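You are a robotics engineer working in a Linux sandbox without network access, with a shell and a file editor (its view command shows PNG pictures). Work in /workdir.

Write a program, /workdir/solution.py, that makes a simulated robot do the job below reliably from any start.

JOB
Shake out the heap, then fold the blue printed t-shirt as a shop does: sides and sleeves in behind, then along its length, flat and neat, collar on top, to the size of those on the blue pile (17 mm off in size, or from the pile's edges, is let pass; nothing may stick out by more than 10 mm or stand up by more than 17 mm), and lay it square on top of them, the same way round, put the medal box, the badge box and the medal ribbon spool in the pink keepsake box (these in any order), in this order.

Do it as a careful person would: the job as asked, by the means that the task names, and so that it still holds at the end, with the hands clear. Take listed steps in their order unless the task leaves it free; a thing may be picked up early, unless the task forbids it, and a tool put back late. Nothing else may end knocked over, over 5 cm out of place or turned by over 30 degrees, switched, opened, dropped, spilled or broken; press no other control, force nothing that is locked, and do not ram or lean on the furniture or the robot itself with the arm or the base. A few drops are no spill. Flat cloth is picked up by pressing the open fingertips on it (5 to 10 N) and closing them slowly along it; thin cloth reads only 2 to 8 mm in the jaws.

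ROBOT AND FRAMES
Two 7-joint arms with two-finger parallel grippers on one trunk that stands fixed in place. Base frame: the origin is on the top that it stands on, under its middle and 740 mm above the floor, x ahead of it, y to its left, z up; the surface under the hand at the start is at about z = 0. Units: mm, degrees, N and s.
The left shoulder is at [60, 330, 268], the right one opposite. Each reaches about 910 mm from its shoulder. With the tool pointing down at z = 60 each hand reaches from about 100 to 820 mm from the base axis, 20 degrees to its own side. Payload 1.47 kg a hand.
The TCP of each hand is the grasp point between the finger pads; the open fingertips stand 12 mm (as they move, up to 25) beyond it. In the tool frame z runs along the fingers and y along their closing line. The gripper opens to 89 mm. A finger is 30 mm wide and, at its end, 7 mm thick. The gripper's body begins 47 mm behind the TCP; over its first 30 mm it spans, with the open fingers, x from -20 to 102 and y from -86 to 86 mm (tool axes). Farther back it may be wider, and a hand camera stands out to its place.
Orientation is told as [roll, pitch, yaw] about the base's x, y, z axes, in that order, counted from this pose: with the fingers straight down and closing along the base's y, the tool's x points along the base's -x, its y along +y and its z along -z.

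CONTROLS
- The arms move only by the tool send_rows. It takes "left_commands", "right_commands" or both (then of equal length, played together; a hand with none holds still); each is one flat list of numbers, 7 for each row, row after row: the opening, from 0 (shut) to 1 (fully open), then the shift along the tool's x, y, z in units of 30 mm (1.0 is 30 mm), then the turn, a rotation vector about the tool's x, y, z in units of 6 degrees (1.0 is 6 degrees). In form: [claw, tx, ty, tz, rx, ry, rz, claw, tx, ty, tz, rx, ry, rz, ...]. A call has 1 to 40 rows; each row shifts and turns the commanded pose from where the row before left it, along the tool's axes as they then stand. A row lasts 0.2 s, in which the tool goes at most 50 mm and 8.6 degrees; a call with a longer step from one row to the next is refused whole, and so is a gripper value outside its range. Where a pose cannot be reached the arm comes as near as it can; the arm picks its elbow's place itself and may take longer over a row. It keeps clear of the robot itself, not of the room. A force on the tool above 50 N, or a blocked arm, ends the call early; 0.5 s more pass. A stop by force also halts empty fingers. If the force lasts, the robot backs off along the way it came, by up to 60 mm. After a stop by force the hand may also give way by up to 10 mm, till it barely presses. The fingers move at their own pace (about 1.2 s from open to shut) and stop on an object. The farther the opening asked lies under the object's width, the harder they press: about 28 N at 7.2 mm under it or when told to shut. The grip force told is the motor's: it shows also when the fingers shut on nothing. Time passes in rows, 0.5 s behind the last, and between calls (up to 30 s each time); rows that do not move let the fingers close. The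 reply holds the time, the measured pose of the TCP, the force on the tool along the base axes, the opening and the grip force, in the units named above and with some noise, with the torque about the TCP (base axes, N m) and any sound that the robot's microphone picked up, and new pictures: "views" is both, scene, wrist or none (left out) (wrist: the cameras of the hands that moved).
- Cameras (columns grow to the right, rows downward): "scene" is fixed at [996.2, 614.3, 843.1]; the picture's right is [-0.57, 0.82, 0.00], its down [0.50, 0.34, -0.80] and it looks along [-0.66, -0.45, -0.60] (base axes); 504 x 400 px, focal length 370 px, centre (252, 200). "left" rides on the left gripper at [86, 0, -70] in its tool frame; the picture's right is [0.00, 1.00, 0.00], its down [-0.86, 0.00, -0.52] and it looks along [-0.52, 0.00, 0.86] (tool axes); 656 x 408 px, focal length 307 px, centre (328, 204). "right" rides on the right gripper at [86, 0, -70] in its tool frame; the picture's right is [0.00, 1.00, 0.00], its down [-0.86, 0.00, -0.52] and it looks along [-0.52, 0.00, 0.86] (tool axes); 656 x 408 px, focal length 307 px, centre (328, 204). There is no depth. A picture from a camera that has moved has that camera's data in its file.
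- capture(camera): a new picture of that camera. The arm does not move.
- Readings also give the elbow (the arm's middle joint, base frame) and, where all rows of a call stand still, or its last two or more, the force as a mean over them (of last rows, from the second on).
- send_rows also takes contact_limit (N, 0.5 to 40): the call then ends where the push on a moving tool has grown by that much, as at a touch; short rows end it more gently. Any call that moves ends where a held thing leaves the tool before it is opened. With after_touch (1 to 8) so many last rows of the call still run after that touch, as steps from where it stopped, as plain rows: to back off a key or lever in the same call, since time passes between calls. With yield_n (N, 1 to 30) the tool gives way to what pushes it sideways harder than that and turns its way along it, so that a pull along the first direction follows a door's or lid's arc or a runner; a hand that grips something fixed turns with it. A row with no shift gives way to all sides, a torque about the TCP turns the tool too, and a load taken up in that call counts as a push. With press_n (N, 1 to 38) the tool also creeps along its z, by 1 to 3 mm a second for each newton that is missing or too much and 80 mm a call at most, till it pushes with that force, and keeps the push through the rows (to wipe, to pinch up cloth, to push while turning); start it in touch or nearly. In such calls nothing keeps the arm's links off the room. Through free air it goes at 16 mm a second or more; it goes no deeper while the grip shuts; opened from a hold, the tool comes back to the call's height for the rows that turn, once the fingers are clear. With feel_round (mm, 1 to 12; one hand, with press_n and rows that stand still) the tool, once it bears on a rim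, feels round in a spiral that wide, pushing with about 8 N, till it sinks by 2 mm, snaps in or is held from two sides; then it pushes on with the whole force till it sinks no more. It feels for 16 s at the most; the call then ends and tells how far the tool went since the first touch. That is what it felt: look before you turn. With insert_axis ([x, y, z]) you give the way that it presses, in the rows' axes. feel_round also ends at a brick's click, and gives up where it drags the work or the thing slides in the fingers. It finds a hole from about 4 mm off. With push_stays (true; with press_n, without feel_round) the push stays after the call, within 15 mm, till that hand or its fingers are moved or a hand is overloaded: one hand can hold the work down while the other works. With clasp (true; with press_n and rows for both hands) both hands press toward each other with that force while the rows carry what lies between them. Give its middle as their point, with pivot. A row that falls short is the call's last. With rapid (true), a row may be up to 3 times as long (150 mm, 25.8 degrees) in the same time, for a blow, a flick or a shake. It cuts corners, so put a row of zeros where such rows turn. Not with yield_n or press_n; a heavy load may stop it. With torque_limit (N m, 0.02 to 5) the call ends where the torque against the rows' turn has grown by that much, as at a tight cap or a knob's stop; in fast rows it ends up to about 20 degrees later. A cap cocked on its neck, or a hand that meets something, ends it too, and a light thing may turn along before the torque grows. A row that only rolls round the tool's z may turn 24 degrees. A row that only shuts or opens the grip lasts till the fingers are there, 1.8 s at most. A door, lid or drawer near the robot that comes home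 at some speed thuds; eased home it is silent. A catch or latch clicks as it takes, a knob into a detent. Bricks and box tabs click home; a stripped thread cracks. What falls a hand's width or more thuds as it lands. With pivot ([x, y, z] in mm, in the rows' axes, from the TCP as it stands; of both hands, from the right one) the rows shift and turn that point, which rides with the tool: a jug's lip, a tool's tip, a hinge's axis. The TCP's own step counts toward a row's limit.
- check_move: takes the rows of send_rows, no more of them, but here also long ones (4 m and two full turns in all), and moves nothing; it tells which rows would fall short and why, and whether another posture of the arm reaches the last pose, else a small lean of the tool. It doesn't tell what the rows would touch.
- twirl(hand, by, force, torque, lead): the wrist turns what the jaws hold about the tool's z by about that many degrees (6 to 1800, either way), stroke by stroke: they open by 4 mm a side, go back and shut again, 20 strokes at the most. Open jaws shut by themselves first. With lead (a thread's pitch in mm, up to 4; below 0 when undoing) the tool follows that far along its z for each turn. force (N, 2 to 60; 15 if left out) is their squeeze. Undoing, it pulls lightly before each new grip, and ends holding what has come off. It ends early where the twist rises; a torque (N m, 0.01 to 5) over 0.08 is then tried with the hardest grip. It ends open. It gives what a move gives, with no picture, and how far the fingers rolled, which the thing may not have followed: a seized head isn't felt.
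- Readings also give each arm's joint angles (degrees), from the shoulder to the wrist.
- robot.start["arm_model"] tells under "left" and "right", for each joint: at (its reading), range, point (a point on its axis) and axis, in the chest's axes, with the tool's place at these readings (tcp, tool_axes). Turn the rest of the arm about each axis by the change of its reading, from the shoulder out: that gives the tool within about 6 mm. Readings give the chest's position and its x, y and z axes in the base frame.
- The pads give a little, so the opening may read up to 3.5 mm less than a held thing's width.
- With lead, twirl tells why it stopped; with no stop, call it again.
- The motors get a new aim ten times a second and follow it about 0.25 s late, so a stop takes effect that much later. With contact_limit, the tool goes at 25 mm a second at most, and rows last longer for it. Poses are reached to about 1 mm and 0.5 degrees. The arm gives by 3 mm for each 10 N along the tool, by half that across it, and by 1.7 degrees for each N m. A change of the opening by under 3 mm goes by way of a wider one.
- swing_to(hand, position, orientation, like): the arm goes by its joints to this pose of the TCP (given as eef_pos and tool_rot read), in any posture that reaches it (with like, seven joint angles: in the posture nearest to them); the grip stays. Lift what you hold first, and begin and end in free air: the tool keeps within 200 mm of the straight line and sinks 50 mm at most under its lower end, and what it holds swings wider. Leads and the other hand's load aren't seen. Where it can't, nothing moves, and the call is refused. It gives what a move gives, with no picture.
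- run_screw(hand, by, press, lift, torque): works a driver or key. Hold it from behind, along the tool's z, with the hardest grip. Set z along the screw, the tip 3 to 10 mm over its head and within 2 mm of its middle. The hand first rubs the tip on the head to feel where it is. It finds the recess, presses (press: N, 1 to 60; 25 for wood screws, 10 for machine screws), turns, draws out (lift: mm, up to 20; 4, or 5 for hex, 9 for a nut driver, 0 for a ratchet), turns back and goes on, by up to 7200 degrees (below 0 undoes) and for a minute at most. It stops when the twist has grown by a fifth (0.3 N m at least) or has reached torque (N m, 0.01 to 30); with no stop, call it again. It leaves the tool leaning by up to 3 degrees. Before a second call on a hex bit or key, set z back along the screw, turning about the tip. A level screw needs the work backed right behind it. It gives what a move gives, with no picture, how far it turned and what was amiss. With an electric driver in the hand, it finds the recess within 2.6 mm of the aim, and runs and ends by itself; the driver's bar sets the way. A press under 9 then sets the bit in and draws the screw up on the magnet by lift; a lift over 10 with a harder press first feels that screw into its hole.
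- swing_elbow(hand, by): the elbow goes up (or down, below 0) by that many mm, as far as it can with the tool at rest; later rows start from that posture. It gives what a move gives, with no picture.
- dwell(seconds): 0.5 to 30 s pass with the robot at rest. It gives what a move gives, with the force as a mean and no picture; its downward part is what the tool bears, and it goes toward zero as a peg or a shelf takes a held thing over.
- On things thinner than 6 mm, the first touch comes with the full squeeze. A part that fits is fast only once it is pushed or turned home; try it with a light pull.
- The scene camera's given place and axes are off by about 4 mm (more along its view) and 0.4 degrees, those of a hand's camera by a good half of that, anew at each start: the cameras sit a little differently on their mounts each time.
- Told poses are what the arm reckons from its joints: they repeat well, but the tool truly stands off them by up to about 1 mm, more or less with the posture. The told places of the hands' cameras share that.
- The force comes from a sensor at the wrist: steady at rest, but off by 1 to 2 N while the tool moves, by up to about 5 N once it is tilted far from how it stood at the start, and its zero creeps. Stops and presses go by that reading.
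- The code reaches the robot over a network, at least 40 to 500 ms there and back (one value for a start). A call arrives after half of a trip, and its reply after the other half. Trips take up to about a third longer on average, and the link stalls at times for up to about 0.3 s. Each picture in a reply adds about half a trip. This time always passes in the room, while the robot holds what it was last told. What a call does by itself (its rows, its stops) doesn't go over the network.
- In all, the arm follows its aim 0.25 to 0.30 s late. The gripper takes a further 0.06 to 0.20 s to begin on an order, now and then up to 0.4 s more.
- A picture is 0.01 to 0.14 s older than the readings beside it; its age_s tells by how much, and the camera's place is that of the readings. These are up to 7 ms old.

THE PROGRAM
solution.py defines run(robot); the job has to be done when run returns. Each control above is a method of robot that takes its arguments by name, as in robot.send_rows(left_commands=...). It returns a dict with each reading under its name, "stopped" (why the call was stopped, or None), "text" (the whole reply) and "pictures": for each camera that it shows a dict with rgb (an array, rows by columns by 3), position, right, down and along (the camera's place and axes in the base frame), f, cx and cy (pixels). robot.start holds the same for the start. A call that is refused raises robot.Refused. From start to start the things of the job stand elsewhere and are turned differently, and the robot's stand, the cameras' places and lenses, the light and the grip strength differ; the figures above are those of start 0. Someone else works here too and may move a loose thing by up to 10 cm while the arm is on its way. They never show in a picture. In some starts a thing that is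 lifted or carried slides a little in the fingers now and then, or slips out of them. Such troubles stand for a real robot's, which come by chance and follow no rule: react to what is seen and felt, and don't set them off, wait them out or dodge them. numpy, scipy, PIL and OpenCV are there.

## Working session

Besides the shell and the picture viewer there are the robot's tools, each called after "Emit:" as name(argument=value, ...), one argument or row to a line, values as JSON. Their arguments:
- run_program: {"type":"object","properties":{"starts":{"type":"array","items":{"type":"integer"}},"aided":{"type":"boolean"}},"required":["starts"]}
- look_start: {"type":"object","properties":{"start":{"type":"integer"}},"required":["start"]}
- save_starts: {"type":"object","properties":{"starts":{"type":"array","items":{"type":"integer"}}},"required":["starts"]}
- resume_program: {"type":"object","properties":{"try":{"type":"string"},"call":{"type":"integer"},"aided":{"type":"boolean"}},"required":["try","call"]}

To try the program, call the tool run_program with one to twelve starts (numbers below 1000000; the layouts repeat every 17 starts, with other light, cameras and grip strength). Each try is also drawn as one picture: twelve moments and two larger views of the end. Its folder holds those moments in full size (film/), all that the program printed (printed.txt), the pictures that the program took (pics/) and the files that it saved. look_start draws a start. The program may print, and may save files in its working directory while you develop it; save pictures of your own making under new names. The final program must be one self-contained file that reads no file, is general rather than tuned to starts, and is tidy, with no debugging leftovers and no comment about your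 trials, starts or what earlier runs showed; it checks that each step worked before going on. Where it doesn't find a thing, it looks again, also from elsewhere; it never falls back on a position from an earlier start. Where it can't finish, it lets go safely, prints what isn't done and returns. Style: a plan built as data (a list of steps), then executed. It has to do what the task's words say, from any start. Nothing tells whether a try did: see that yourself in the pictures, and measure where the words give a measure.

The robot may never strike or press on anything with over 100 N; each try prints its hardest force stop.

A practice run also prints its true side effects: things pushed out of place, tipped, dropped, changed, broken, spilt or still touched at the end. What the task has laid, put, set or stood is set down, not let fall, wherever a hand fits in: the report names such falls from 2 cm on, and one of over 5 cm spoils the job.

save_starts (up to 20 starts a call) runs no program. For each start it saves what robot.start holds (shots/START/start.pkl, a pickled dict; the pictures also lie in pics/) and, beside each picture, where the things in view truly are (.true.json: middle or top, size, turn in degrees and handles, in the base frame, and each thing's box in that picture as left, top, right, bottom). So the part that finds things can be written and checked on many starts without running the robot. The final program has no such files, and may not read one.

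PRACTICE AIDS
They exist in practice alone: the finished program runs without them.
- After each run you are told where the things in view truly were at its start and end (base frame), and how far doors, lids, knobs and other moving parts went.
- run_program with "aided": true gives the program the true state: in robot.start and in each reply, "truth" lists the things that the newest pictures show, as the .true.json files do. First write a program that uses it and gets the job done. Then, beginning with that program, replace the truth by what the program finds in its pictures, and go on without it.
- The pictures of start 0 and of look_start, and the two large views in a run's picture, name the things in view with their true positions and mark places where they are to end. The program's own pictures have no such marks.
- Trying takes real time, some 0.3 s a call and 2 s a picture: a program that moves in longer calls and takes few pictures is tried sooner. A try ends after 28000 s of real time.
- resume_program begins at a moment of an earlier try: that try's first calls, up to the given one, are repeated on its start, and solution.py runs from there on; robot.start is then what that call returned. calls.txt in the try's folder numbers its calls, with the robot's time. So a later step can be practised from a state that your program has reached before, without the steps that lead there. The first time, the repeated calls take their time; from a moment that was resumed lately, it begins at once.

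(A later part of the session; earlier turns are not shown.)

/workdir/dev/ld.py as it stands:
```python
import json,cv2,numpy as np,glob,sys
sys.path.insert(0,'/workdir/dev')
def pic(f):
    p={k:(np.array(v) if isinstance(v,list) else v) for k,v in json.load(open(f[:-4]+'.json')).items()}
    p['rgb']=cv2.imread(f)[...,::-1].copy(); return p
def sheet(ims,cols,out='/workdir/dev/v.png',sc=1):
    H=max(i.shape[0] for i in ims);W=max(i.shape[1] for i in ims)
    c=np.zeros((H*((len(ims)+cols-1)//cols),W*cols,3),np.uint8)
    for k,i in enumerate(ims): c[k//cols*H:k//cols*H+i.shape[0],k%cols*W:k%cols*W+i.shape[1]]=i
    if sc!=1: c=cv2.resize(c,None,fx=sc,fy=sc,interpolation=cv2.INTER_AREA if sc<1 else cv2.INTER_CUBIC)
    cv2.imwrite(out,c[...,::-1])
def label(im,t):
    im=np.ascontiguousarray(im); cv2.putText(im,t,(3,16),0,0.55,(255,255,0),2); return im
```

```bash
cd /workdir && cat src/c_shirt.py && sed -n 1,125p src/d_job.py
```

```text
# ---------------------------------------------------------------- the shirt's outline

# The flat shirt as u + iv: u from its middle line, v from the neck down. The half with u >= 0.
SLEEVE_TIP, CUFF_END, ARMPIT, HEM_CORNER = 248 + 113j, 205 + 187j, 160 + 180j, 154 + 430j
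HALF_SHIRT = [13j, 30 + 10j, 54 - 2j, 150 + 44j, SLEEVE_TIP, CUFF_END, ARMPIT, HEM_CORNER, 430j]
MIDDLE, PRINT, LOW_PRINT = 215j, (-70 + 85j, 70 + 235j), (-90 + 195j, 90 + 240j)
LETTERING, RIM_STEP = 108.0, 6.0


def flat_shirt():
    """Its corners, points all round its rim, their outward normals and a picture of it at 2 mm a cell."""
    corners = np.array(HALF_SHIRT + [-np.conj(z) for z in HALF_SHIRT[-2:0:-1]])
    rim, normals = [], []
    for a, b in zip(corners, np.roll(corners, -1)):
        count = round(abs(b - a) / RIM_STEP)
        rim += [a + (b - a) * (k + 0.5) / count for k in range(count)]
        normals += [-1j * unit(b - a)] * count
    body = cv2.fillPoly(np.zeros((260, 290), np.uint8), [np.int32(xy(corners + 290 + 40j) / 2)], 1)
    return corners, np.array(rim), np.array(normals), ndi.distance_transform_edt(1 - body) * 2


CORNERS, RIM, RIM_NORMALS, OUTSIDE = flat_shirt()
HEM = (np.abs(RIM.real) < 125) & (RIM.imag > 425)


def off_shirt(own):
    """How far places in the shirt's own frame lie outside the flat shirt."""
    return OUTSIDE[np.clip(own.imag / 2 + 20, 0, 259).astype(int), np.clip(own.real / 2 + 145, 0, 289).astype(int)]


class Lie(namedtuple("Lie", "origin way score")):
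    """A place and turn of the flat shirt, and how well the outline bears it out."""

    def place(self, own):
        return self.origin + self.way * own

    def own(self, at):
        return (at - self.origin) / self.way


def large(mask):
    """The parts of the mask that are larger than any piece of the print."""
    labels, _ = ndi.label(mask)
    return mask & (np.bincount(labels.ravel()) > 2500)[labels]


class Cloth:
    """The shirt as the hand cameras show it from above: its cells, its outline and its print."""

    def __init__(self, pictures, allowed, height=3.0):
        seen = np.array([from_above(p, unshaded(p), height) > 0.99 for p in pictures])
        views = np.array([from_above(p, balanced(p), height) for p in pictures])
        blue = coloured(views, "shirt")
        mask = np.all([~large(s & ~b) for b, s in zip(blue, seen)], 0) & seen.any(0) & allowed
        pieces = [piece for piece in blobs(ndi.binary_opening(mask)) if (piece & blue.any(0)).sum() > 1500]
        if not pieces:
            raise Trouble("the shirt is not to be seen")
        self.mask = ndi.binary_fill_holes(pieces[0])
        self.rgb = (views * seen[..., None]).sum(0) / np.maximum(seen.sum(0), 1)[..., None]
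        self.cells = GRID[self.mask]
        self.area = len(self.cells) * CELL ** 2
        self.printed = GRID[ndi.binary_erosion(self.mask, iterations=5) & (self.rgb[..., 0] > 0.7 * self.rgb[..., 2])
                            & (self.rgb[..., 0] > 0.6)]
        fine = cv2.resize(cv2.GaussianBlur(np.float32(self.mask), (0, 0), 1.0), None, fx=2, fy=2) > 0.5
        line = max(cv2.findContours(np.uint8(fine), cv2.RETR_EXTERNAL, cv2.CHAIN_APPROX_NONE)[0], key=len)[:, 0]
        line = ndi.gaussian_filter1d(line - 0.5, 1.5, axis=0, mode="wrap") @ (1j, 1) * CELL / 2 + ORIGIN
        self.normals = -1j * unit(ndi.gaussian_filter1d(xy(line), 4, axis=0, order=1, mode="wrap") @ (1, 1j))
        self.normals *= np.sign(np.sum((line - line.mean()) * self.normals.conj()).real)
        self.line = line + 0.5 * self.normals

    def nearest(self, at):
        return self.line[np.argmin(np.abs(self.line - at))]

    def inward(self, at, radius=45.0):
        return unit(self.cells[np.abs(self.cells - self.nearest(at)) < radius].mean() - at)

    def sharpness(self):
        """For each point of the outline: near 1 at a thin tip, 0 on a straight edge, below 0 in a bay."""
        disc = np.float32(np.abs(np.arange(-20, 21)[:, None] + 1j * np.arange(-20, 21)) <= 20)
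        return 1 - 2 * cv2.filter2D(np.float32(self.mask), -1, disc / disc.sum())[cell_of(self.line)]

    def lies(self, trusted, count=3):
        """The best ways to lay the flat shirt's rim along the trusted part of the outline."""
        keep = trusted(self.line)
        if keep.sum() < 100:
            return []
        way = self.normals[keep][::14, None] / RIM_NORMALS[::2]
        origin = self.line[keep][::14, None] - way * RIM[::2]
        way, origin, scores = self.fit(way.ravel(), origin.ravel(), keep, RIM, RIM_NORMALS)
        sample = self.cells[trusted(self.cells)][::9]
        scores -= (off_shirt((sample - origin[:, None]) / way[:, None]) > 7).sum(1) * 9 * CELL ** 2 / 60
        chosen = []
        for k in np.argsort(-scores):
            lie = Lie(origin[k], way[k], scores[k])
            if len(chosen) < count and all(np.abs(lie.place(CORNERS) - other.place(CORNERS)).mean() > 30 for other in chosen):
                chosen.append(lie)
        return chosen

    def follow(self, lie, part):
        """The lie near a known one at which this part of the rim fits best."""
        shifts = (np.arange(-40, 41, 8)[:, None] + 1j * np.arange(-40, 41, 8)).reshape(-1, 1)
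        way = lie.way * turn(np.arange(-12, 13, 3)) + 0 * shifts
        origin = lie.place(MIDDLE) + shifts - way * MIDDLE
        way, origin, scores = self.fit(way.ravel(), origin.ravel(), np.s_[:], RIM[part], RIM_NORMALS[part])
        k = np.argmax(scores - 0.3 * np.abs(origin - lie.origin) - 0.3 * np.abs(origin + 430j * way - lie.place(430j)))
        return Lie(origin[k], way[k], scores[k])

    def fit(self, way, origin, keep, rim, rim_normals):
        """Refines the most promising of these turns and places; the score is the length of rim that lies on the outline."""
        line, normals = self.line[keep], self.normals[keep]
        nearest = cKDTree(xy(line)).query(xy(GRID))[1]

        def agreement(tolerance, every=1):
            placed = way[:, None] * rim[::every] + origin[:, None]
            k = nearest[cell_of(placed)]
            facing = (way[:, None] * rim_normals[::every] * normals[k].conj()).real
            return np.exp(-(np.abs(placed - line[k]) / tolerance) ** 2) * np.clip((facing - 0.6) / 0.3, 0, 1), placed, line[k]

        best = np.argsort(-agreement(10, 2)[0].sum(1))[:500]
        way, origin = way[best], origin[best]
        for tolerance in (14, 12, 10, 8, 7, 7):
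            weight, placed, beside = agreement(tolerance)
            pivot = (weight * placed).sum(1) / (weight.sum(1) + 1e-9)
            out = way[:, None] * rim_normals
            slopes = np.stack([out.real, out.imag, (1j * (placed - pivot[:, None]) * out.conj()).real / 100], -1)
            pull = np.einsum("hk,hki,hk->hi", weight, slopes, ((beside - placed) * out.conj()).real)
            step = np.linalg.solve(np.einsum("hk,hki,hkj->hij", weight, slopes, slopes) + 0.3 * np.eye(3), pull[..., None])[..., 0]
            spin = np.exp(1j * step[:, 2] / 100)
            way, origin = way * spin, (origin - pivot) * spin + pivot + step[:, 0] + 1j * step[:, 1]
        return way, origin, RIM_STEP * agreement(7)[0].sum(1)

    def bare(self, lie):
        """For each point of the rim, whether it lies open on the outline."""
        distance, k = cKDTree(xy(self.line)).query(xy(lie.place(RIM)))
        return (distance < 9) & ((lie.way * RIM_NORMALS * self.normals[k].conj()).real > 0.8)

    def gaps(self, lie):
        """For each point of the rim, how far from it the outline passes."""
        return cKDTree(xy(self.line)).query(xy(lie.place(RIM)))[0]

    def extent(self, lie, side, v, band=8.0):
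        """How far the cloth reaches out on one side of the middle line, at `v` from the neck."""
        own = lie.own(self.line)
        return (side * own.real)[np.abs(own.imag - v) < band].max(initial=0)

    def neck(self, lie):
        """The own places of the two ends of the neck's notch, if the outline shows it; else None."""
        own = lie.own(self.line)
        near = own[np.abs(own.imag - 8) < 36]
        a, middle, b = (near[np.abs(near.real - u) < reach] for u, reach in ((50, 30), (0, 12), (-50, 30)))
        if min(len(a), len(middle), len(b)) == 0:
            return None
        a, b = a[np.argmin(a.imag - 0.1 * a.real)], b[np.argmin(b.imag + 0.1 * b.real)]
        depth = middle.imag.min() - (a.imag + b.imag) / 2
        return (a, b) if (depth > 4 and abs(a - b) > 65) or (self.area > 105000 and middle.imag.min() < 22) else None

    def hem(self, lie):
        """The own v of the end opposite the neck."""
        own = lie.own(self.line)
        return np.median(own.imag[(np.abs(own.real) < 70) & (own.imag > min(MIDDLE.imag, own.imag.max() - 50))])

    def block(self, way):
        """The folded cloth as a block that points about this way, from the tips of its collar to its other end."""
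        ways = way * turn(np.arange(-40, 40, 0.5))
        straight = np.exp(-(wrap(heading(self.normals / ways[:, None]), 90) / 6) ** 2)
        way = ways[np.argmax(straight.sum(1))]
        own = self.line / way
        facing = [own[(self.normals / (way * out)).real > 0.9] for out in (1, 1j, -1j)]
        end, left, right = np.median(facing[0].real), np.median(facing[1].imag), np.median(facing[2].imag)
        collar = np.mean([own.real[side * (own.imag - (left + right) / 2) > 0].min() for side in (1, -1)])
        return Block(way * complex(end + collar, left + right) / 2, way, end - collar, left - right, 0.0, 25.0)

    def hem_step(self, packet, across):
        """How far from the collar's tips the hem lies on the folded shirt: it is brighter than the shade before it."""
        depths = np.arange(34.0, 92.0, CELL)
        places = packet.at + packet.way * (depths[:, None] - packet.length / 2 + 1j * (across + np.arange(-14, 15, CELL)))
        steps = np.correlate(self.rgb[cell_of(places)][..., 2].mean(1), [-1] * 4 + [1] * 4, "valid")
        return depths[4 + np.argmax(steps - 0.004 * np.abs(depths[4:-3] - 57))] - 1

    def lettering(self, packet):
        """The middle of the broad line of letters on the chest of the folded shirt."""
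        own = (self.printed - packet.at) / packet.way
        own = own[np.abs(own.real) < 75]
        wide = own[np.abs(own.imag - np.median(own.imag)) > 34] if len(own) else own
        if len(wide) < 20:
            raise Trouble("the shirt does not lie print up")
        line = own[np.abs(own.real - np.median(wide.real)) < 16]
        return packet.at + packet.way * complex(wide.real[np.abs(wide.real - np.median(wide.real)) < 20].mean(),
                                                np.percentile(line.imag, (2, 98)).mean())

    def face_up(self, lie):
        own = lie.own(self.printed)
        low = np.abs(own.real[within(own, LOW_PRINT)])
        return (len(low) > 15 and np.percentile(low, 95) < 56) or (within(own, PRINT).sum() > 60 and self.neck(lie) is not None)

    def flaws(self, lie):
        """The own places along the rim where cloth is missing, and those of cloth that lies beyond it."""
        gap = ndi.distance_transform_edt(~self.mask)[cell_of(lie.place(RIM))] * CELL
        own = lie.own(self.line)
        return RIM[gap > 14], own[off_shirt(own) > 14]


# ---------------------------------------------------------------- the job

RIGHT_HALF = (170 - 500j, 700 + 120j)
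LEFT_HALF = (280 + 200j, 720 + 680j)
TABLE = (60 - 470j, 700 + 620j)
KEEPSAKES = {                   # colour, size, place in the box (along, across), jaws close along the box
    "medal box": ("navy", (55, 40, 22), -42 - 12j, False),
    "badge box": ("yellow", (50, 36, 24), 42 - 12j, False),
    "medal ribbon spool": (None, (36, 36, 26), 33j, True),
}
PILE_SIZE, PILE_TOP = (229.0, 189.0), 50.0
PILE_OUTLINE = np.array([z for half in (-110 + 53j, -90 + 88j, 94 + 87j, 107 + 76j) for z in (half, np.conj(half))])
BOARD_SIZE, BOX_SIZE, BOX_FLOOR = (140, 130, 8), (170, 130, 45), 4.0
CARRY_Z = 70.0

PINCH_GAP, PINCH_Z, INSET = 35.0, 2.5, 18.0
LANE, HANG_Z, LAY_TOWARD, LAY_AWAY = 80.0, 450.0, (640.0, 240.0), (205.0, 595.0)
SHOULDER_GRIP, HEM_GRIP, WIDEST, ROUNDS = 90.0, 138 + 412j, 540.0, 14
LEFTMOST_LANE = {-1: 88.0, 1: 55.0}         # with the collar near, and far
FOLD_LINE, LENGTH_LINE, ARCH, FOLD_LEAN = 91.0, 237.0, 0.8, 30.0
TURNING_PLACE, LONGEST_REACH, FOLD_LANDS = 410 + 105j, 912.0, 129.0
CORNER_HOLD, CORNER_LEAN, HEM_HOLD, ALL_LAYERS = 66.0, {"left": -2.0, "right": 8.0}, 10.0, 4.8
GRIPS = RIM - INSET * RIM_NORMALS
ROOMY = np.abs(GRIPS[:, None] - RIM).min(1) > INSET - 2.5


class Job:
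    def __init__(self, robot):
        self.arms = Arms(robot)
        self.pile = self.board = self.box = self.lie = self.packet = None
        self.draws, self.flipped, self.on_pile = 0, True, False
        self.things = {}
        self.folded = []
        self.trusted = lambda at: at.real > 0
        self.chance = np.random.default_rng(1)

    # ------------------------------------------------------------ looking

    def overhead(self, at, z):
        return Pose(at, z, 0.0, 24 + 0j, STROKE)

    def aside(self, hand):
        return reach(hand, complex(420, LANE + 330 * SIDE[hand]), 400.0, 0.0, STROKE)

    def views(self, places, z=450.0):
        self.arms.go_to({hand: self.overhead(at, z) for hand, at in places.items()}, views="wrist")
        pictures = self.arms.pictures()
        for hand in places:
            self.arms.unwind(hand, 70)
        return pictures

    def survey(self):
        for left, right in ((470 + 400j, 470 - 230j), (520 + 480j, 520 - 300j), (430 + 330j, 430 - 150j)):
            pictures = self.views({"left": left, "right": right}, 430.0)
            self.pile = self.pile or self.find_pile(pictures["left"])
            self.board = self.board or find_block(pictures["right"], "laden wood", [BOARD_SIZE], RIGHT_HALF, tolerance=8)
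            self.box = self.box or find_block(pictures["right"], "pink", [BOX_SIZE], RIGHT_HALF)
            for name in KEEPSAKES:
                self.spot(name, pictures["right"])
            if self.pile and self.board and self.box:
                break
        if not (self.pile and self.box):
            raise Trouble("the pile or the keepsake box is not to be seen")

    def find_pile(self, picture):
        """The pile, with `way` pointing from the collar to the fold, which is the end that the print lies nearer to."""
        pile = find_block(picture, "shirt", [(*PILE_SIZE, 28)], LEFT_HALF, lambda at: 15.0, outline=PILE_OUTLINE)
        if pile is None:
            return None
        rgb = from_above(picture, balanced(picture), PILE_TOP)
        printed = GRID[(pile.distance(GRID) < -15) & (rgb[..., 0] > 0.7 * rgb[..., 2])]
        return pile._replace(way=pile.way * np.sign(((printed.mean() - pile.at) / pile.way).real)) if len(printed) else None

    def floor(self, at):
        if self.box and self.box.distance(at) < 0:
            return BOX_FLOOR
        return self.board.top if self.board and self.board.distance(at) < 0 else 0.0

    def spot(self, name, picture):
        colour, size, _, _ = KEEPSAKES[name]
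        if colour:
            shapes = [shape for shape in permutations(size) if shape[0] > shape[1]]
            thing = find_block(picture, colour, shapes, RIGHT_HALF, self.floor, tolerance=4.5)
        else:
            thing = find_disc(picture, size[0], size[2], RIGHT_HALF, self.floor)
        if thing:
            self.things[name] = thing
        return thing

    def look(self, height=3.0):
        pictures = self.views({hand: complex(410, LANE + 150 * SIDE[hand]) for hand in HANDS})
        return self.cloth(list(pictures.values()), height)

    def cloth(self, pictures, height=3.0):
        allowed = within(GRID, TABLE) & (self.pile.distance(GRID) > 10)
        for picture in pictures:
            allowed &= self.pile.distance(ground(picture, project(picture, xyz(GRID, 3.0)), PILE_TOP)) > 10
        return Cloth(pictures, allowed, height)

    def find_board(self):
        picture = self.views({"right": self.board.at - 30 if self.board else 450 - 160j}, 380.0)["right"]
        self.board = find_block(picture, "laden wood", [BOARD_SIZE], RIGHT_HALF) or self.board

    # ------------------------------------------------------------ keepsakes

    def search(self, name):
        for at in (440 - 230j, 360 - 330j, 520 - 120j, 540 - 330j):
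            picture = self.views({"right": at}, 380.0)["right"]
            seen = {other: self.spot(other, picture) for other in KEEPSAKES}
            if seen[name]:
                return seen[name]
        raise Trouble(f"the {name} is not to be seen")

    def grasp_for(self, name, thing):
        """The pose that takes the thing with the most room for the fingers, and the width that the jaws will meet."""
        if KEEPSAKES[name][0]:
            ways = [(1j * thing.way, thing.width, 0), (thing.way, thing.length, 12)]
        else:
            ways = [(turn(angle), thing.width, 0) for angle in range(0, 180, 30)]
        others = [other for key, other in self.things.items() if key != name]
        options = []
        for closing, width, extra in ways:
            fingers = thing.at + closing * np.outer([1, -1], width / 2 + np.array([24 - 15j, 24, 24 + 15j, 10 - 15j, 10 + 15j]))
            room = min([np.abs(self.box.distance(fingers)).min()] + [other.distance(fingers).min() for other in others])
```

```bash
cd /workdir && cat src/z_dev.py dev/full.py dev/hm.py; cat src/b_see.py
```

```text
# ======================= development wrapper (not part of the final program)
import os, time, traceback
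T0 = time.time()
START = int(os.getcwd().split("start")[-1].split("_")[0])
LOG = open("log.txt", "w")
TRUTH = {}
DEVVIEWS = 'both'


def I(v):
    v = np.array(v)
    if np.iscomplexobj(v):
        v = xy(v)
    return str(np.round(v).astype(int).tolist()).replace(" ", "")


def log(*a):
    LOG.write(" ".join(str(x) for x in a) + "\n"); LOG.flush()


print = log
log(time.ctime())


class Spy:
    def __init__(s, robot):
        s.r, s.start, s.Refused, s.n, s.t = robot, robot.start, robot.Refused, 0, 0

    def __getattr__(s, name):
        def call(**k):
            import sys
            f = sys._getframe(1); who = []
            while f and len(who) < 1:
                if f.f_code.co_name not in ("move", "can", "views", "travel", "go_to", "touch_down", "wrapped", "<lambda>", "<genexpr>"): who.append(f"{f.f_code.co_name}:{f.f_lineno}")
                f = f.f_back
            r = getattr(s.r, name)(**k); s.n += 1
            if name == "check_move":
                log(f"  #{s.n} check {who[0]}", r["text"][:110].replace("\n", " / ")); return r
            for t in r.get("truth") or []:
                TRUTH[t["name"] + (str(int(t["centre"][2] > 28)) if t["name"].startswith("folded") else "")] = t
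            s.t = r["time_s"]
            hs = [h for h in HANDS if h + "_commands" in k] or HANDS
            log(f"  #{s.n} {who[0]} t{r['time_s']:.0f} w{time.time() - T0:.0f}", *(f"|{h[0]} {I(r[h+'_eef_pos'])} F{I(r[h+'_wrist_force'])} g{r[h+'_gripper_width']} j{I(r[h+'_joint angles'])}" for h in hs),
                "STOP " + r["stopped"][:100] if r["stopped"] else "", *("!! " + l[:170] for l in r["text"].split("\n") if "reach" in l or "sound" in l))
            return r
        return call


def guarded(fn):
    def run(robot):
        global SPY
        SPY = Spy(robot)
        try:
            fn(SPY)
        except Exception:
            log(traceback.format_exc())
        log("END t", SPY.t, "wall", int(time.time() - T0))
    return run


SHOT = [0, None, None]


def draw(tag="", spots=()):
    n, cloth, lie = SHOT
    im = np.ascontiguousarray(np.clip(cloth.rgb * 150, 0, 255).astype(np.uint8))
    px = lambda z: (int(((z - ORIGIN) / CELL).imag + .5), int(((z - ORIGIN) / CELL).real + .5))
    if lie:
        for z, w in zip(lie.place(RIM), cloth.bare(lie)): cv2.circle(im, px(z), 0, (0, 255, 0) if w else (255, 0, 0), -1)
        tag += f" s{lie.score:.0f}{'U' if cloth.face_up(lie) else 'D'}"
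    for h, p in spots:
        d = 1j * turn(p.spin) * p.gap / 2; cv2.line(im, px(p.at - d), px(p.at + d), (255, 255, 0) if h == "left" else (255, 0, 255), 2)
    im = im[50:355, 120:450].copy(); cv2.putText(im, f"{START}.{n} #{SPY.n} {tag}", (3, 14), 0, .45, (255, 255, 0), 1)
    cv2.imwrite(f"top{n:02d}.png", im[..., ::-1])


def hook(cls, name, after=None, before=None):
    inner = getattr(cls, name)
    def wrapped(self, *a, **k):
        if before: before(self, *a, **k)
        r = inner(self, *a, **k)
        if after: after(self, r, *a, **k)
        return r
    setattr(cls, name, wrapped)


def _cloth(job, c, *a):
    SHOT[:] = SHOT[0] + 1, c, None; t = TRUTH.get("blue printed t-shirt")
    log(f"LOOK {SHOT[0]} call {SPY.n} area {c.area:.0f}", *([f"own {I(t['own_corners'])} neck {I(t['neck'])} top {t['top_z']} open {t['lies_open']}"] if t else [])); draw()


def _lies(c, r, *a, **k):
    if r and SHOT[1] is c:
        SHOT[2] = r[0]; m, b = c.flaws(r[0]); log("LIE", [(int(l.score), int(heading(l.way))) for l in r[:3]], I(r[0].origin), "up" if c.face_up(r[0]) else "down", "beyond", len(b), "neck", I(c.neck(r[0]) or 0), "hem", I(np.nan_to_num(c.hem(r[0]))), "ext", I([[c.extent(r[0], s, v) for s in (1, -1)] for v in (50, 130, 250, 320, 390)])); draw()


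def _pinch(job, spots, *a, **k):
    import sys
    who = sys._getframe(2).f_code.co_name
    log("PINCH", who, *(f"{h[0]} {I(p.at)} z{p.z:.0f} spin {p.spin:.0f} lean {abs(p.lean):.0f}" + (f" own {I(SHOT[2].own(p.at))}" if SHOT[2] else "") for h, p in spots.items())); draw(who[:9], spots.items())


hook(Cloth, "follow", lambda c, r, *a: _lies(c, [r])); hook(Job, "cloth", _cloth); hook(Cloth, "lies", _lies); hook(Job, "pinch", before=_pinch)

hook(Cloth, "block", lambda c, b, *a: log("BLOCK", I(b.at), round(heading(b.way)), round(b.length), round(b.width), "beyond", round(b.distance(c.line).max()), "widths", I([np.ptp(((c.line - b.at) / b.way).imag[np.abs(((c.line - b.at) / b.way).real - f * b.length) < 6]) for f in (-.35, -.15, .1, .4)])))
hook(Job, "slide", before=lambda job, a, b, f: log("SLIDE", I(a.at), I(b.at), round(b.spin - a.spin)))
hook(Cloth, "hem_step", lambda c, r, *a: log("HEM", r))


def _onpile(job, r):
    p, b = job.pile, job.packet; c = (b.at - p.at) / p.way; t = TRUTH.get("blue printed t-shirt")
    log("ONPILE call", SPY.n, "ends", I([c.real - b.length / 2, c.real + b.length / 2]), "sides", I([c.imag - b.width / 2, c.imag + b.width / 2]), "turn", round(heading(b.way / p.way)), "letters", I((r[1] - p.at) / p.way),
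        *(["TRUE neck", I((complex(*t["neck"][:2]) - p.at) / p.way), "own", I([(complex(*q[:2]) - p.at) / p.way for q in t["own_corners"]]), "top", t["top_z"]] if t else []))


hook(Job, "look_at_pile", _onpile)


def truth():
    t = TRUTH.get("blue printed t-shirt")
    log("TRUTH", *([I(t["corners"]), "top", t["top_z"], "neck", I(t["neck"])] if t else []))


def stereo(job):
    job.arms.move(*job.arms.route({"right": job.aside("right")}), pace=BRISK)
    for d in (-20 + 70j, -20 - 70j):
        job.arms.move(*job.arms.route({"left": Pose(job.pile.at + d, 290.0, 0.0, 24 + 0j, STROKE)}), {"rows": 2}, pace=BRISK, views="wrist")
    log("STEREO", SPY.n, I(job.pile.at), round(heading(job.pile.way))); truth()

class Enough(BaseException): pass
LIMIT = 3300
def _budget(job, *a, **k):
    if time.time() - T0 > LIMIT: raise Exception("wall budget used up")
hook(Job, "hang_from", before=_budget); hook(Job, "hang_by_tip", before=_budget)
def _logged(step):
    def action(job, *a):
        log("STEP", step.name, "call", SPY.n, "t", SPY.t); step.action(job, *a)
        if step.name in STEREO_AFTER: stereo(job)
    return step._replace(action=action)
STEREO_AFTER = ("lay the shirt on the pile", "pat it flat")
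PLAN[:] = [_logged(s) for s in PLAN]
run = guarded(run)
"""hm.py COLS run/n1,n2:cx,cy,floor[,half_x,half_y] ... -> picture + stereo height map"""
from g import *
import sys,glob
def heights(ps,W,zs):
    grey=[]
    for q in ps:
        g=np.log(q['rgb'].astype(np.float32).mean(2)+8); grey.append(cv2.GaussianBlur(g,(0,0),.7)-cv2.GaussianBlur(g,(0,0),3.5))
    cost=[];rgbs=[]
    for z in zs:
        v=[];m=[];c=[]
        for q,g in zip(ps,grey):
            px=project(q,xyz(W,z))-(.5+.5j); X,Y=px.real.astype(np.float32),px.imag.astype(np.float32)
            v.append(cv2.remap(g,X,Y,1)); m.append(cv2.remap(unshaded(q),X,Y,1)>.99); c.append(cv2.remap(q['rgb'],X,Y,1))
        B=lambda a:cv2.GaussianBlur(np.float32(a),(0,0),4.5); s=0;n=0
        for i in range(len(ps)):
            for j in range(i):
                k=m[i]&m[j]; s=s+k*B(v[i]*v[j])/np.sqrt(B(v[i]**2)*B(v[j]**2)+1e-9); n=n+k
        cost.append(s/np.maximum(n,1)); rgbs.append((np.array(c)*np.array(m)[...,None]).sum(0)/np.maximum(np.sum(m,0),1)[...,None])
    cost=ndi.gaussian_filter(np.array(cost),(0.7,1.5,1.5)); k=ndi.median_filter(cost.argmax(0),5)
    return zs[k],cost.max(0),np.take_along_axis(np.array(rgbs),k[None,...,None],0)[0]
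if __name__=='__main__':
  ims=[]
  for a in sys.argv[2:]:
    a,_,c=a.partition(':'); d,ns=a.split('/'); cx,cy,fl,*h=map(float,c.split(',')); hx,hy=h or (150,140)
    ps=[pic(f) for n in ns.split(',') for f in sorted(glob.glob(f'/workdir/runs/{d}/pics/{n}_*.png')) if 'scene' not in f]
    W=np.arange(cx-hx,cx+hx,1.25)[:,None]+1j*np.arange(cy-hy,cy+hy,1.25)
    z,q,rgb=heights(ps,W,np.arange(fl-(45 if fl>20 else 2),fl+56,1.5)); z=z-fl
    blue=ndi.binary_fill_holes((rgb[...,2]>1.4*rgb[...,0]))&(z>2)
    t=z[ndi.binary_erosion(blue,iterations=4)&(q>.35)]
    txt=' '.join(str(int(v)) for v in np.percentile(t,(10,50,90,99.7))); print(a,'pct 10/50/90/max',txt)
    col=cv2.applyColorMap(np.uint8(np.clip(z/50*255,0,255)),cv2.COLORMAP_TURBO)[...,::-1].copy(); col[q<.25]//=3
    for k in range(0,51,10): cv2.rectangle(col,(k*2,len(col)-6),(k*2+19,len(col)),cv2.applyColorMap(np.uint8([[k/50*255]]),cv2.COLORMAP_TURBO)[0,0,::-1].tolist(),-1)
    up=lambda im:cv2.resize(im,None,fx=1.5,fy=1.5)
    ims+=[label(up(np.uint8(np.clip(rgb*1.25,0,255))),a.replace('_start','.')),label(up(col),txt)]
  sheet(ims,int(sys.argv[1]))

# ---------------------------------------------------------------- seeing

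ORIGIN, CELL, CELLS = 0 - 520j, 2.0, (370, 600)
GRID = ORIGIN + CELL * (np.arange(CELLS[0])[:, None] + 1j * np.arange(CELLS[1]))
FINGER_SHADE = np.array([[.38, .15], [.33, .37], [.45, .68], [1.0, .68], [.83, .52], [.74, .47], [.50, .14]])


def project(picture, points):
    offset = points - picture["position"]
    depth = np.maximum(offset @ picture["along"], 1e-6)
    return (picture["cx"] + picture["f"] * (offset @ picture["right"]) / depth
            + 1j * (picture["cy"] + picture["f"] * (offset @ picture["down"]) / depth))


def ground(picture, pixel, height):
    """Where the ray through a pixel meets the level plane at this height."""
    u, v = (np.real(pixel) - picture["cx"]) / picture["f"], (np.imag(pixel) - picture["cy"]) / picture["f"]
    ray = [picture["along"][k] + u * picture["right"][k] + v * picture["down"][k] for k in range(3)]
    return complex(*picture["position"][:2]) + (ray[0] + 1j * ray[1]) * (height - picture["position"][2]) / np.minimum(ray[2], -1e-6)


def pixels(picture):
    rows, columns = picture["rgb"].shape[:2]
    return np.arange(columns) + 0.5 + 1j * (np.arange(rows)[:, None] + 0.5)


def from_above(picture, image, height):
    pixel = project(picture, xyz(GRID, height)) - (0.5 + 0.5j)
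    return cv2.remap(image, pixel.real.astype(np.float32), pixel.imag.astype(np.float32), cv2.INTER_LINEAR)


def cell_of(z):
    index = np.rint((z - ORIGIN) / CELL)
    return np.clip(index.real.astype(int), 0, CELLS[0] - 1), np.clip(index.imag.astype(int), 0, CELLS[1] - 1)


def unshaded(picture):
    """1 where the open fingers leave the view free."""
    free = np.ones(picture["rgb"].shape[:2], np.float32)
    for side in (1, -1):
        cv2.fillPoly(free, [np.int32(FINGER_SHADE * (side, 1) * picture["f"] + (picture["cx"], picture["cy"]))], 0)
    return free


def balanced(picture):
    """The picture with the grey of the table made neutral and of brightness 1."""
    rgb = cv2.GaussianBlur(picture["rgb"].astype(np.float32), (0, 0), 0.7) + 4
    grey = rgb[(rgb.max(2) < 1.3 * rgb.min(2)) & (rgb.min(2) > 60)]
    return rgb / (np.median(grey, axis=0) if len(grey) else np.float32(140))


COLOURS = {
    "shirt": lambda r, g, b: (b > 1.45 * r) & (g > 1.22 * r) & (b > 1.06 * g) & (g - r > 0.33 * (b - r)) & (b > 0.18),
    "navy": lambda r, g, b: (b > 1.3 * g) & (b > 1.2 * r) & (b > 0.15) & (g - r < 0.33 * (b - r)),
    "yellow": lambda r, g, b: (b < 0.62 * g) & (g > 0.8 * r) & (g > 0.3),
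    "pink": lambda r, g, b: (r > 2 * g) & (b > 1.15 * g) & (r > 0.25),
    "wood": lambda r, g, b: (r > 1.12 * g) & (g > 1.14 * b) & (r < 1.8 * g) & (r > 0.4),
    "laden wood": lambda *rgb: COLOURS["wood"](*rgb) | COLOURS["navy"](*rgb) | COLOURS["yellow"](*rgb),
}


def coloured(rgb, colour):
    return COLOURS[colour](*np.moveaxis(rgb, -1, 0))


def blobs(mask, count=3):
    labels, _ = ndi.label(mask)
    sizes = np.bincount(labels.ravel())[1:]
    return [labels == k + 1 for k in np.argsort(-sizes)[:count] if sizes[k] > 25]


class Block(namedtuple("Block", "at way length width foot top")):
    """An upright box; `way` is the direction of its length."""

    def corners(self):
        return self.at + self.way * (np.array([1, 1, -1, -1]) * self.length + np.array([1j, -1j, -1j, 1j]) * self.width) / 2

    def distance(self, z):
        """How far places lie outside its footprint; below 0 inside."""
        own = (z - self.at) / self.way
        a, b = np.abs(np.real(own)) - self.length / 2, np.abs(np.imag(own)) - self.width / 2
        return np.hypot(np.maximum(a, 0), np.maximum(b, 0)) + np.minimum(np.maximum(a, b), 0)


def fit_block(picture, blob, block, outline=None):
    """The block moved so that its silhouette fits the blob best, and the misfit in mm."""
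    ways = turn(np.arange(0, 360, 10))[:, None].conj()
    hull = cv2.convexHull(np.int32(np.argwhere(blob)[:, ::-1]))[:, 0] @ (1, 1j) + (0.5 + 0.5j)
    seen = (hull * ways).real.max(1) + 0.5
    scale = np.linalg.norm(xyz(block.at, block.top) - picture["position"]) / picture["f"]
    own = block.corners() - block.at if outline is None else outline

    def misfit(p):
        corners = block.at + complex(p[0], p[1]) + turn(p[2]) * own
        drawn = project(picture, np.vstack([xyz(corners, block.foot), xyz(corners, block.top)]))
        return scale * ((drawn * ways).real.max(1) - seen)

    best = min((least_squares(misfit, [1, 1, angle], loss="soft_l1", f_scale=2.0, max_nfev=30)
                for angle in range(30, 180 if outline is None else 360, 60)), key=lambda fit: fit.cost)
    return block._replace(at=block.at + complex(*best.x[:2]), way=turn(best.x[2])), np.abs(best.fun).mean()


def within(z, region):
    low, high = region
    return (z.real > low.real) & (z.real < high.real) & (z.imag > low.imag) & (z.imag < high.imag)


def find_block(picture, colour, shapes, region, floor=lambda at: 0.0, tolerance=5.0, outline=None):
    """The best fitting box of this colour and of one of these (length, width, height) in the region, or None."""
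    mask = coloured(balanced(picture), colour) & within(ground(picture, pixels(picture), 20.0), region)
    fits = []
    for blob in blobs(ndi.binary_opening(ndi.binary_fill_holes(ndi.binary_closing(mask, iterations=4)), iterations=2)):
        for rank, (length, width, height) in enumerate(shapes):
            at = ground(picture, pixels(picture)[blob].mean(), height)
            block, misfit = fit_block(picture, blob, Block(at, 1 + 0j, length, width, floor(at), floor(at) + height), outline)
            fits.append((misfit + 2 * (rank > 0), block))
    fits = [fit for fit in fits if fit[0] < tolerance]
    return min(fits, key=lambda fit: fit[0])[1] if fits else None


def find_disc(picture, diameter, height, region, floor):
    """An upright cylinder with a white top that is brighter all round than what lies beside it, or None."""
    rgb = from_above(picture, balanced(picture), height + 4.0)
    white = np.minimum(rgb[..., 0], 1.15 * rgb.min(2))
    radius = diameter / 2 / CELL
    offsets = np.arange(-16, 17)[:, None] + 1j * np.arange(-16, 17)

    def sector(k, inner, outer):
        part = (np.abs(offsets) >= inner) & (np.abs(offsets) <= outer) & (np.abs(wrap(heading(offsets) - 45 * k)) <= 30)
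        return cv2.filter2D(white, -1, np.float32(part / part.sum()))

    inside = np.array([sector(k, 0, radius - 1) for k in range(8)])
    steps = np.array([sector(k, radius - 2.5, radius - 0.5) - sector(k, radius + 0.5, radius + 2.5) for k in range(8)])
    score = (steps.mean(0) - 2 * inside.std(0)) * (inside.min(0) > 0.9) * (steps.min(0) > 0.02) * within(GRID, region)
    if score.max() < 0.1:
        return None
    peak = (score > 0.8 * score.max()) & (np.abs(GRID - GRID.flat[score.argmax()]) < 6)
    at = np.average(GRID[peak], weights=score[peak] - 0.8 * score.max())
    foot = floor(at)
    return Block(ground(picture, project(picture, xyz(at, height + 4.0)), foot + height), 1 + 0j, diameter, diameter, foot, foot + height)
```

```bash
cd /workdir && for s in 102 103 105 107 108 110 111 112 113 115 116 118; do echo "== $s"; grep -E "^(LIE|PINCH|STEP fold one|STEP fold the sh|could|opening)" runs/024_start$s/log.txt | awk '/STEP fold the sh/{exit} {print}' | sed -E 's/^PINCH ([a-z_]+).*/  P \1/; s/\[\(([0-9]+), (-?[0-9]+)\)[^]]*\]/s\1 h\2/' | cut -c1-170 | awk '/^LIE/{l=$0; next} /^  P/{ if ($2=="draw_aside"||$2=="fold_side") print l, $2; else printf "%s ", $2; next} {print}' | head -14; echo; done
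```

```text
== 102
hang_by_tip hang_by_tip hang_from hang_from hang_from hang_from LIE s625 h93 [645,125] down beyond 0 neck [[53,-2],[-42,1]] hem 429 ext [[157,163],[173,216],[155,158],[155,157],[152,152]] draw_aside
LIE s986 h92 [643,83] down beyond 0 neck [[63,2],[-34,2]] hem 428 ext [[168,176],[202,208],[157,158],[156,157],[153,152]] draw_aside
LIE s816 h94 [641,76] down beyond 0 neck [[56,1],[-44,2]] hem 429 ext [[167,167],[207,208],[156,153],[157,145],[155,136]] draw_aside
LIE s778 h94 [639,58] down beyond 0 neck [[58,0],[-40,2]] hem 429 ext [[169,176],[220,190],[157,149],[157,141],[155,130]] draw_aside
hang_from LIE s477 h99 [632,137] down beyond 1 neck [[41,-1],[-60,4]] hem 411 ext [[153,172],[147,197],[156,148],[159,138],[161,127]] draw_aside
LIE s780 h90 [651,37] down beyond 0 neck [[79,20],[-22,5]] hem 428 ext [[171,160],[221,175],[161,146],[157,155],[148,154]] draw_aside
LIE s888 h90 [651,15] down beyond 0 neck [[79,19],[-21,3]] hem 429 ext [[168,160],[239,153],[160,149],[159,155],[149,155]] draw_aside
LIE s848 h90 [652,3] down beyond 0 neck [[79,18],[-22,4]] hem 428 ext [[164,154],[244,139],[158,150],[156,154],[148,152]] draw_aside
could not shake the shirt out and lay it flat: the shirt would not lie flat
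LIE s772 h89 [655,-13] down beyond 0 neck [[79,17],[-26,3]] hem 428 ext [[164,144],[243,133],[160,142],[157,148],[150,150]] draw_aside
LIE s677 h92 [656,-48] down beyond 0 neck [[79,16],[-21,8]] hem 430 ext [[165,121],[245,122],[161,124],[161,124],[153,128]] draw_aside
LIE s715 h93 [657,-58] down beyond 0 neck [[80,15],[-21,9]] hem 431 ext [[163,109],[244,112],[161,123],[162,127],[154,134]] draw_aside
hang_from LIE s437 h94 [630,121] down beyond 0 neck [[52,0],[-46,1]] hem 417 ext [[156,173],[158,182],[158,142],[161,137],[162,123]] draw_aside
LIE s696 h89 [638,29] down beyond 0 neck [[78,11],[-21,2]] hem 425 ext [[166,162],[234,160],[162,132],[158,128],[154,122]] draw_aside

== 103
hang_by_tip hang_by_tip hang_from hang_from hang_from LIE s702 h-89 [194,92] down beyond 0 neck [[51,0],[-45,2]] hem 431 ext [[177,173],[203,178],[160,160],[157,161],[152,156]] draw_aside
LIE s1126 h-87 [196,-63] down beyond 0 neck [[42,-3],[-58,6]] hem 430 ext [[191,171],[189,244],[160,160],[157,157],[150,153]] draw_aside
STEP fold one side in call 77 t 199.0
LIE s1171 h-87 [192,70] down beyond 0 neck [[48,-1],[-51,6]] hem 432 ext [[179,181],[241,230],[161,164],[159,163],[154,154]] fold_side
LIE s762 h-88 [194,76] down beyond 0 neck [[51,-1],[-47,2]] hem 431 ext [[179,75],[244,78],[160,85],[157,87],[151,92]] fold_side

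== 105
hang_by_tip hang_by_tip hang_from hang_from LIE s682 h91 [655,108] down beyond 0 neck [[44,2],[-56,6]] hem 429 ext [[142,162],[192,210],[156,158],[160,161],[159,155]] draw_aside
LIE s1099 h90 [653,-29] down beyond 0 neck [[55,1],[-51,4]] hem 430 ext [[172,176],[239,213],[161,159],[158,162],[157,159]] draw_aside
STEP fold one side in call 67 t 171.2
LIE s1057 h93 [646,75] down beyond 0 neck [[41,-1],[-61,7]] hem 429 ext [[187,172],[227,242],[161,161],[157,160],[149,152]] fold_side
LIE s731 h92 [645,76] down beyond 0 neck [[41,-1],[-61,6]] hem 428 ext [[88,172],[90,242],[89,161],[89,159],[89,152]] fold_side

== 107
hang_by_tip hang_by_tip hang_from opening the shirt out: the fingers shut on nothing
hang_from hang_from hang_from LIE s686 h-92 [180,119] down beyond 0 neck [[71,-2],[-35,-2]] hem 432 ext [[186,159],[218,208],[158,153],[158,157],[150,158]] draw_aside
LIE s1088 h-92 [180,19] down beyond 0 neck [[53,-5],[-53,3]] hem 431 ext [[184,170],[217,238],[161,159],[154,159],[140,157]] draw_aside
STEP fold one side in call 79 t 210.2
LIE s1206 h-93 [185,104] down beyond 0 neck [[57,1],[-49,3]] hem 430 ext [[185,175],[242,227],[159,160],[158,158],[151,156]] fold_side
LIE s771 h-93 [186,105] down beyond 0 neck [[60,0],[-47,2]] hem 431 ext [[183,88],[245,88],[158,91],[156,91],[148,92]] fold_side

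== 108
hang_by_tip hang_by_tip hang_from hang_from LIE s560 h85 [646,40] down beyond 0 neck [[72,5],[-30,11]] hem 433 ext [[167,151],[220,172],[158,143],[157,151],[159,161]] draw_aside
LIE s1111 h86 [634,-122] down beyond 0 neck [[50,0],[-53,5]] hem 433 ext [[179,171],[243,190],[157,157],[155,156],[157,157]] draw_aside
STEP fold one side in call 74 t 204.8
LIE s1077 h84 [638,15] down beyond 0 neck [[59,5],[-47,4]] hem 428 ext [[179,178],[241,224],[162,163],[158,162],[159,163]] fold_side
LIE s727 h86 [636,20] down beyond 0 neck [[53,-1],[-51,2]] hem 425 ext [[93,177],[98,226],[104,160],[106,157],[106,156]] fold_side

== 110
hang_by_tip opening the shirt out: no tip of the shirt can be pinched
hang_from opening the shirt out: the fingers shut on nothing
hang_from hang_from LIE s636 h80 [671,57] down beyond 0 neck [[75,37],[-27,33]] hem 431 ext [[107,138],[211,219],[157,148],[157,153],[154,156]] draw_aside
LIE s783 h83 [647,-33] down beyond 0 neck [[64,29],[-38,28]] hem 430 ext [[125,156],[196,225],[158,156],[158,159],[151,157]] draw_aside
LIE s727 h85 [633,-93] down beyond 0 neck [[62,27],[-42,25]] hem 432 ext [[126,156],[192,209],[158,159],[159,160],[153,156]] draw_aside
opening the shirt out: the shirt's side cannot be pinched
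opening the shirt out: the shirt's side cannot be pinched
opening the shirt out: the shirt's side cannot be pinched
opening the shirt out: the shirt's side cannot be pinched
opening the shirt out: the shirt's side cannot be pinched
opening the shirt out: the shirt's side cannot be pinched
opening the shirt out: the shirt's side cannot be pinched
could not shake the shirt out and lay it flat: the shirt would not lie flat
opening the shirt out: the shirt's side cannot be pinched

== 111
hang_by_tip hang_by_tip hang_from hang_from hang_from LIE s642 h89 [649,109] down beyond 0 neck [[56,0],[-41,-2]] hem 428 ext [[179,163],[192,179],[157,159],[155,157],[151,149]] draw_aside
LIE s1155 h89 [647,-53] down beyond 0 neck [[54,-2],[-43,-4]] hem 432 ext [[177,163],[244,181],[156,156],[156,156],[154,157]] draw_aside
LIE s1149 h90 [646,-63] down beyond 0 neck [[54,0],[-47,-3]] hem 432 ext [[178,158],[243,176],[158,157],[157,157],[156,158]] draw_aside
LIE s1094 h90 [646,-82] down beyond 0 neck [[55,0],[-43,-3]] hem 431 ext [[175,145],[245,160],[158,158],[159,159],[156,160]] draw_aside
STEP fold one side in call 85 t 230.2
could not fold one side in: the shirt's side cannot be pinched
STEP fold one side in call 93 t 240.9
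could not fold one side in: the shirt's side cannot be pinched
STEP fold one side in call 101 t 251.0
could not fold one side in: the shirt's side cannot be pinched

== 112
hang_by_tip hang_by_tip hang_from hang_from hang_from hang_from LIE s708 h90 [647,74] down beyond 0 neck [[46,-6],[-57,-8]] hem 430 ext [[168,165],[218,175],[158,158],[158,160],[155,163]] draw_aside
LIE s919 h90 [651,-126] down beyond 34 neck [[52,0],[-52,-8]] hem 432 ext [[186,157],[239,185],[164,160],[161,163],[157,171]] draw_aside
STEP fold one side in call 86 t 225.4
LIE s1078 h90 [645,21] down beyond 78 neck [[46,-1],[-57,-2]] hem 436 ext [[204,174],[234,241],[166,157],[161,158],[152,159]] fold_side
LIE s729 h91 [643,25] down beyond 0 neck [[43,-4],[-60,-5]] hem 436 ext [[80,176],[82,243],[83,157],[85,155],[83,156]] fold_side

== 113
hang_by_tip hang_by_tip hang_from LIE s560 h-83 [202,77] down beyond 36 neck [[26,-13],[-58,-4]] hem 406 ext [[149,163],[161,242],[151,161],[157,157],[154,152]] draw_aside
LIE s1011 h-88 [206,-70] down beyond 0 neck [[56,1],[-47,4]] hem 426 ext [[168,151],[177,240],[162,161],[158,160],[156,158]] draw_aside
LIE s1053 h-89 [213,-107] down beyond 0 neck [[52,3],[-48,3]] hem 426 ext [[173,154],[176,242],[159,159],[158,161],[152,158]] draw_aside
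STEP fold one side in call 70 t 215.2
LIE s1138 h-90 [212,53] down beyond 0 neck [[56,0],[-44,11]] hem 431 ext [[177,160],[244,232],[160,164],[159,161],[153,155]] fold_side
LIE s705 h-90 [214,55] down beyond 0 neck [[56,-1],[-45,9]] hem 432 ext [[177,79],[244,82],[158,84],[157,85],[150,82]] fold_side
could not fold the other side in: the fingers shut on nothing
hang_from hang_from LIE s449 h-85 [191,64] down beyond 8 neck [[21,-3],[-79,13]] hem 431 ext [[154,148],[190,154],[125,160],[134,158],[137,160]] draw_aside
LIE s671 h-91 [210,-35] down beyond 0 neck [[60,-3],[-45,6]] hem 431 ext [[189,110],[237,122],[159,136],[159,136],[155,146]] draw_aside
LIE s690 h-92 [218,-121] down beyond 0 neck [[28,-2],[-75,7]] hem 431 ext [[173,140],[200,148],[143,158],[135,156],[124,164]] draw_aside
LIE s669 h-92 [222,-118] down beyond 20 neck [[45,-4],[-60,5]] hem 430 ext [[192,127],[203,133],[160,143],[153,142],[144,151]] draw_aside
STEP fold one side in call 125 t 388.9
LIE s676 h-92 [224,-134] down beyond 34 neck [[40,-4],[-63,6]] hem 431 ext [[189,131],[184,135],[159,141],[157,140],[151,146]] fold_side
LIE s617 h-92 [219,-134] down beyond 17 neck [[50,-6],[-57,-1]] hem 431 ext [[190,121],[189,101],[160,95],[157,97],[150,94]] fold_side

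== 115
hang_by_tip hang_by_tip hang_by_tip hang_by_tip hang_from hang_from LIE s555 h91 [657,114] down beyond 0 neck [[29,-1],[-72,1]] hem 430 ext [[135,179],[177,238],[138,160],[142,157],[145,151]] draw_aside
LIE s946 h89 [656,-53] down beyond 15 neck [[54,12],[-49,6]] hem 429 ext [[159,176],[243,220],[157,159],[157,157],[160,152]] draw_aside
STEP fold one side in call 83 t 218.5
LIE s1151 h90 [650,58] down beyond 0 neck [[45,12],[-58,9]] hem 427 ext [[161,171],[234,240],[159,162],[161,157],[157,155]] fold_side
LIE s730 h90 [648,60] down beyond 0 neck [[42,8],[-61,7]] hem 429 ext [[87,171],[90,241],[92,160],[93,156],[94,154]] fold_side

== 116
hang_by_tip hang_by_tip hang_from hang_from LIE s563 h88 [646,93] down beyond 0 neck [[65,-4],[-32,-2]] hem 431 ext [[163,140],[199,183],[150,156],[154,158],[155,150]] draw_aside
LIE s994 h91 [639,-67] down beyond 0 neck [[58,1],[-44,1]] hem 431 ext [[176,150],[243,186],[153,155],[153,153],[153,144]] draw_aside
LIE s1005 h91 [632,65] down beyond 0 neck [[60,2],[-41,5]] hem 431 ext [[184,146],[238,187],[161,159],[157,159],[151,159]] draw_aside
LIE s1100 h91 [633,-53] down beyond 0 neck [[60,1],[-41,1]] hem 432 ext [[182,149],[243,191],[156,160],[155,158],[148,154]] draw_aside
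STEP fold one side in call 75 t 208.1
LIE s994 h93 [629,79] down beyond 3 neck [[57,-1],[-44,4]] hem 430 ext [[191,148],[230,191],[162,161],[158,161],[152,160]] fold_side
LIE s661 h93 [627,81] down beyond 0 neck [[56,-5],[-45,2]] hem 429 ext [[92,149],[92,192],[95,158],[93,158],[91,157]] fold_side

== 118
hang_by_tip hang_by_tip hang_from hang_from hang_from LIE s552 h84 [663,52] down beyond 0 neck [[52,13],[-71,32]] hem 432 ext [[122,134],[161,187],[157,142],[154,150],[152,155]] draw_aside
LIE s927 h91 [636,-63] down beyond 0 neck [[49,-1],[-44,18]] hem 427 ext [[121,170],[163,222],[159,161],[157,158],[155,156]] draw_aside
LIE s979 h89 [637,-109] down beyond 0 neck [[57,0],[-42,14]] hem 428 ext [[126,177],[165,211],[161,159],[159,157],[154,158]] draw_aside
LIE s963 h90 [635,-125] down beyond 0 neck [[56,-2],[-39,10]] hem 430 ext [[126,178],[164,207],[160,158],[159,157],[156,156]] draw_aside
STEP fold one side in call 84 t 273.3
LIE s922 h92 [630,-130] down beyond 0 neck [[57,-3],[-29,5]] hem 431 ext [[124,172],[162,197],[161,159],[158,157],[155,159]] fold_side
LIE s636 h91 [634,-133] down beyond 0 neck [[52,-2],[-30,5]] hem 429 ext [[94,170],[92,196],[85,160],[87,156],[87,157]] fold_side
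```

```bash
cd /workdir && cat dev/tops.py; for s in 102 110 111 116 118; do echo $s $(grep -E "^(LOOK|PINCH)" runs/024_start$s/log.txt | awk '/^LOOK/{n=$2} /^PINCH/{printf "%s:%s ", n, substr($2,1,6)}'); done; python3 dev/tops.py 5 1.0 024_start102:5,6,7,8,9 024_start110:3,4,5,6,7 024_start111:5,6,7,8,9 024_start118:5,6,7,8,9
```

```text
import sys,glob; sys.path.insert(0,'/workdir/dev')
from ld import *
cols=int(sys.argv[1]); sc=float(sys.argv[2]); ims=[]
for a in sys.argv[3:]:
    d,_,sel=a.partition(':'); d=d if d.startswith('/') else '/workdir/runs/'+d
    F=sorted(glob.glob(d+'/top*.png'))
    if sel: F=eval('F[%s]'%sel.replace('..',':')) if '..' in sel else [f for f in F if str(int(f[-6:-4])) in sel.split(',')]
    ims+=[cv2.imread(f)[...,::-1] for f in F]
    if not sel or '..' in sel: ims+=[ims[0]*0]*(-len(ims)%cols)
sheet(ims,cols,sc=sc)
102 1:hang_b 2:hang_b 3:hang_f 4:hang_f 5:hang_f 6:hang_f 7:draw_a 8:draw_a 9:draw_a 10:draw_a 11:hang_f 12:draw_a 13:draw_a 14:draw_a 15:draw_a 16:draw_a 17:draw_a 18:draw_a 19:hang_f 20:draw_a 21:draw_a
110 1:hang_b 3:hang_f 4:hang_f 5:hang_f 6:draw_a 7:draw_a 8:draw_a
111 1:hang_b 2:hang_b 3:hang_f 4:hang_f 5:hang_f 6:draw_a 7:draw_a 8:draw_a 9:draw_a
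116 1:hang_b 2:hang_b 3:hang_f 4:hang_f 5:draw_a 6:draw_a 7:draw_a 8:draw_a 10:fold_s 11:fold_s 12:fold_l 13:take_c
118 1:hang_b 2:hang_b 3:hang_f 4:hang_f 5:hang_f 6:draw_a 7:draw_a 8:draw_a 9:draw_a 11:fold_s 12:fold_s 13:fold_l 14:hang_f 15:hang_f 16:hang_f
```

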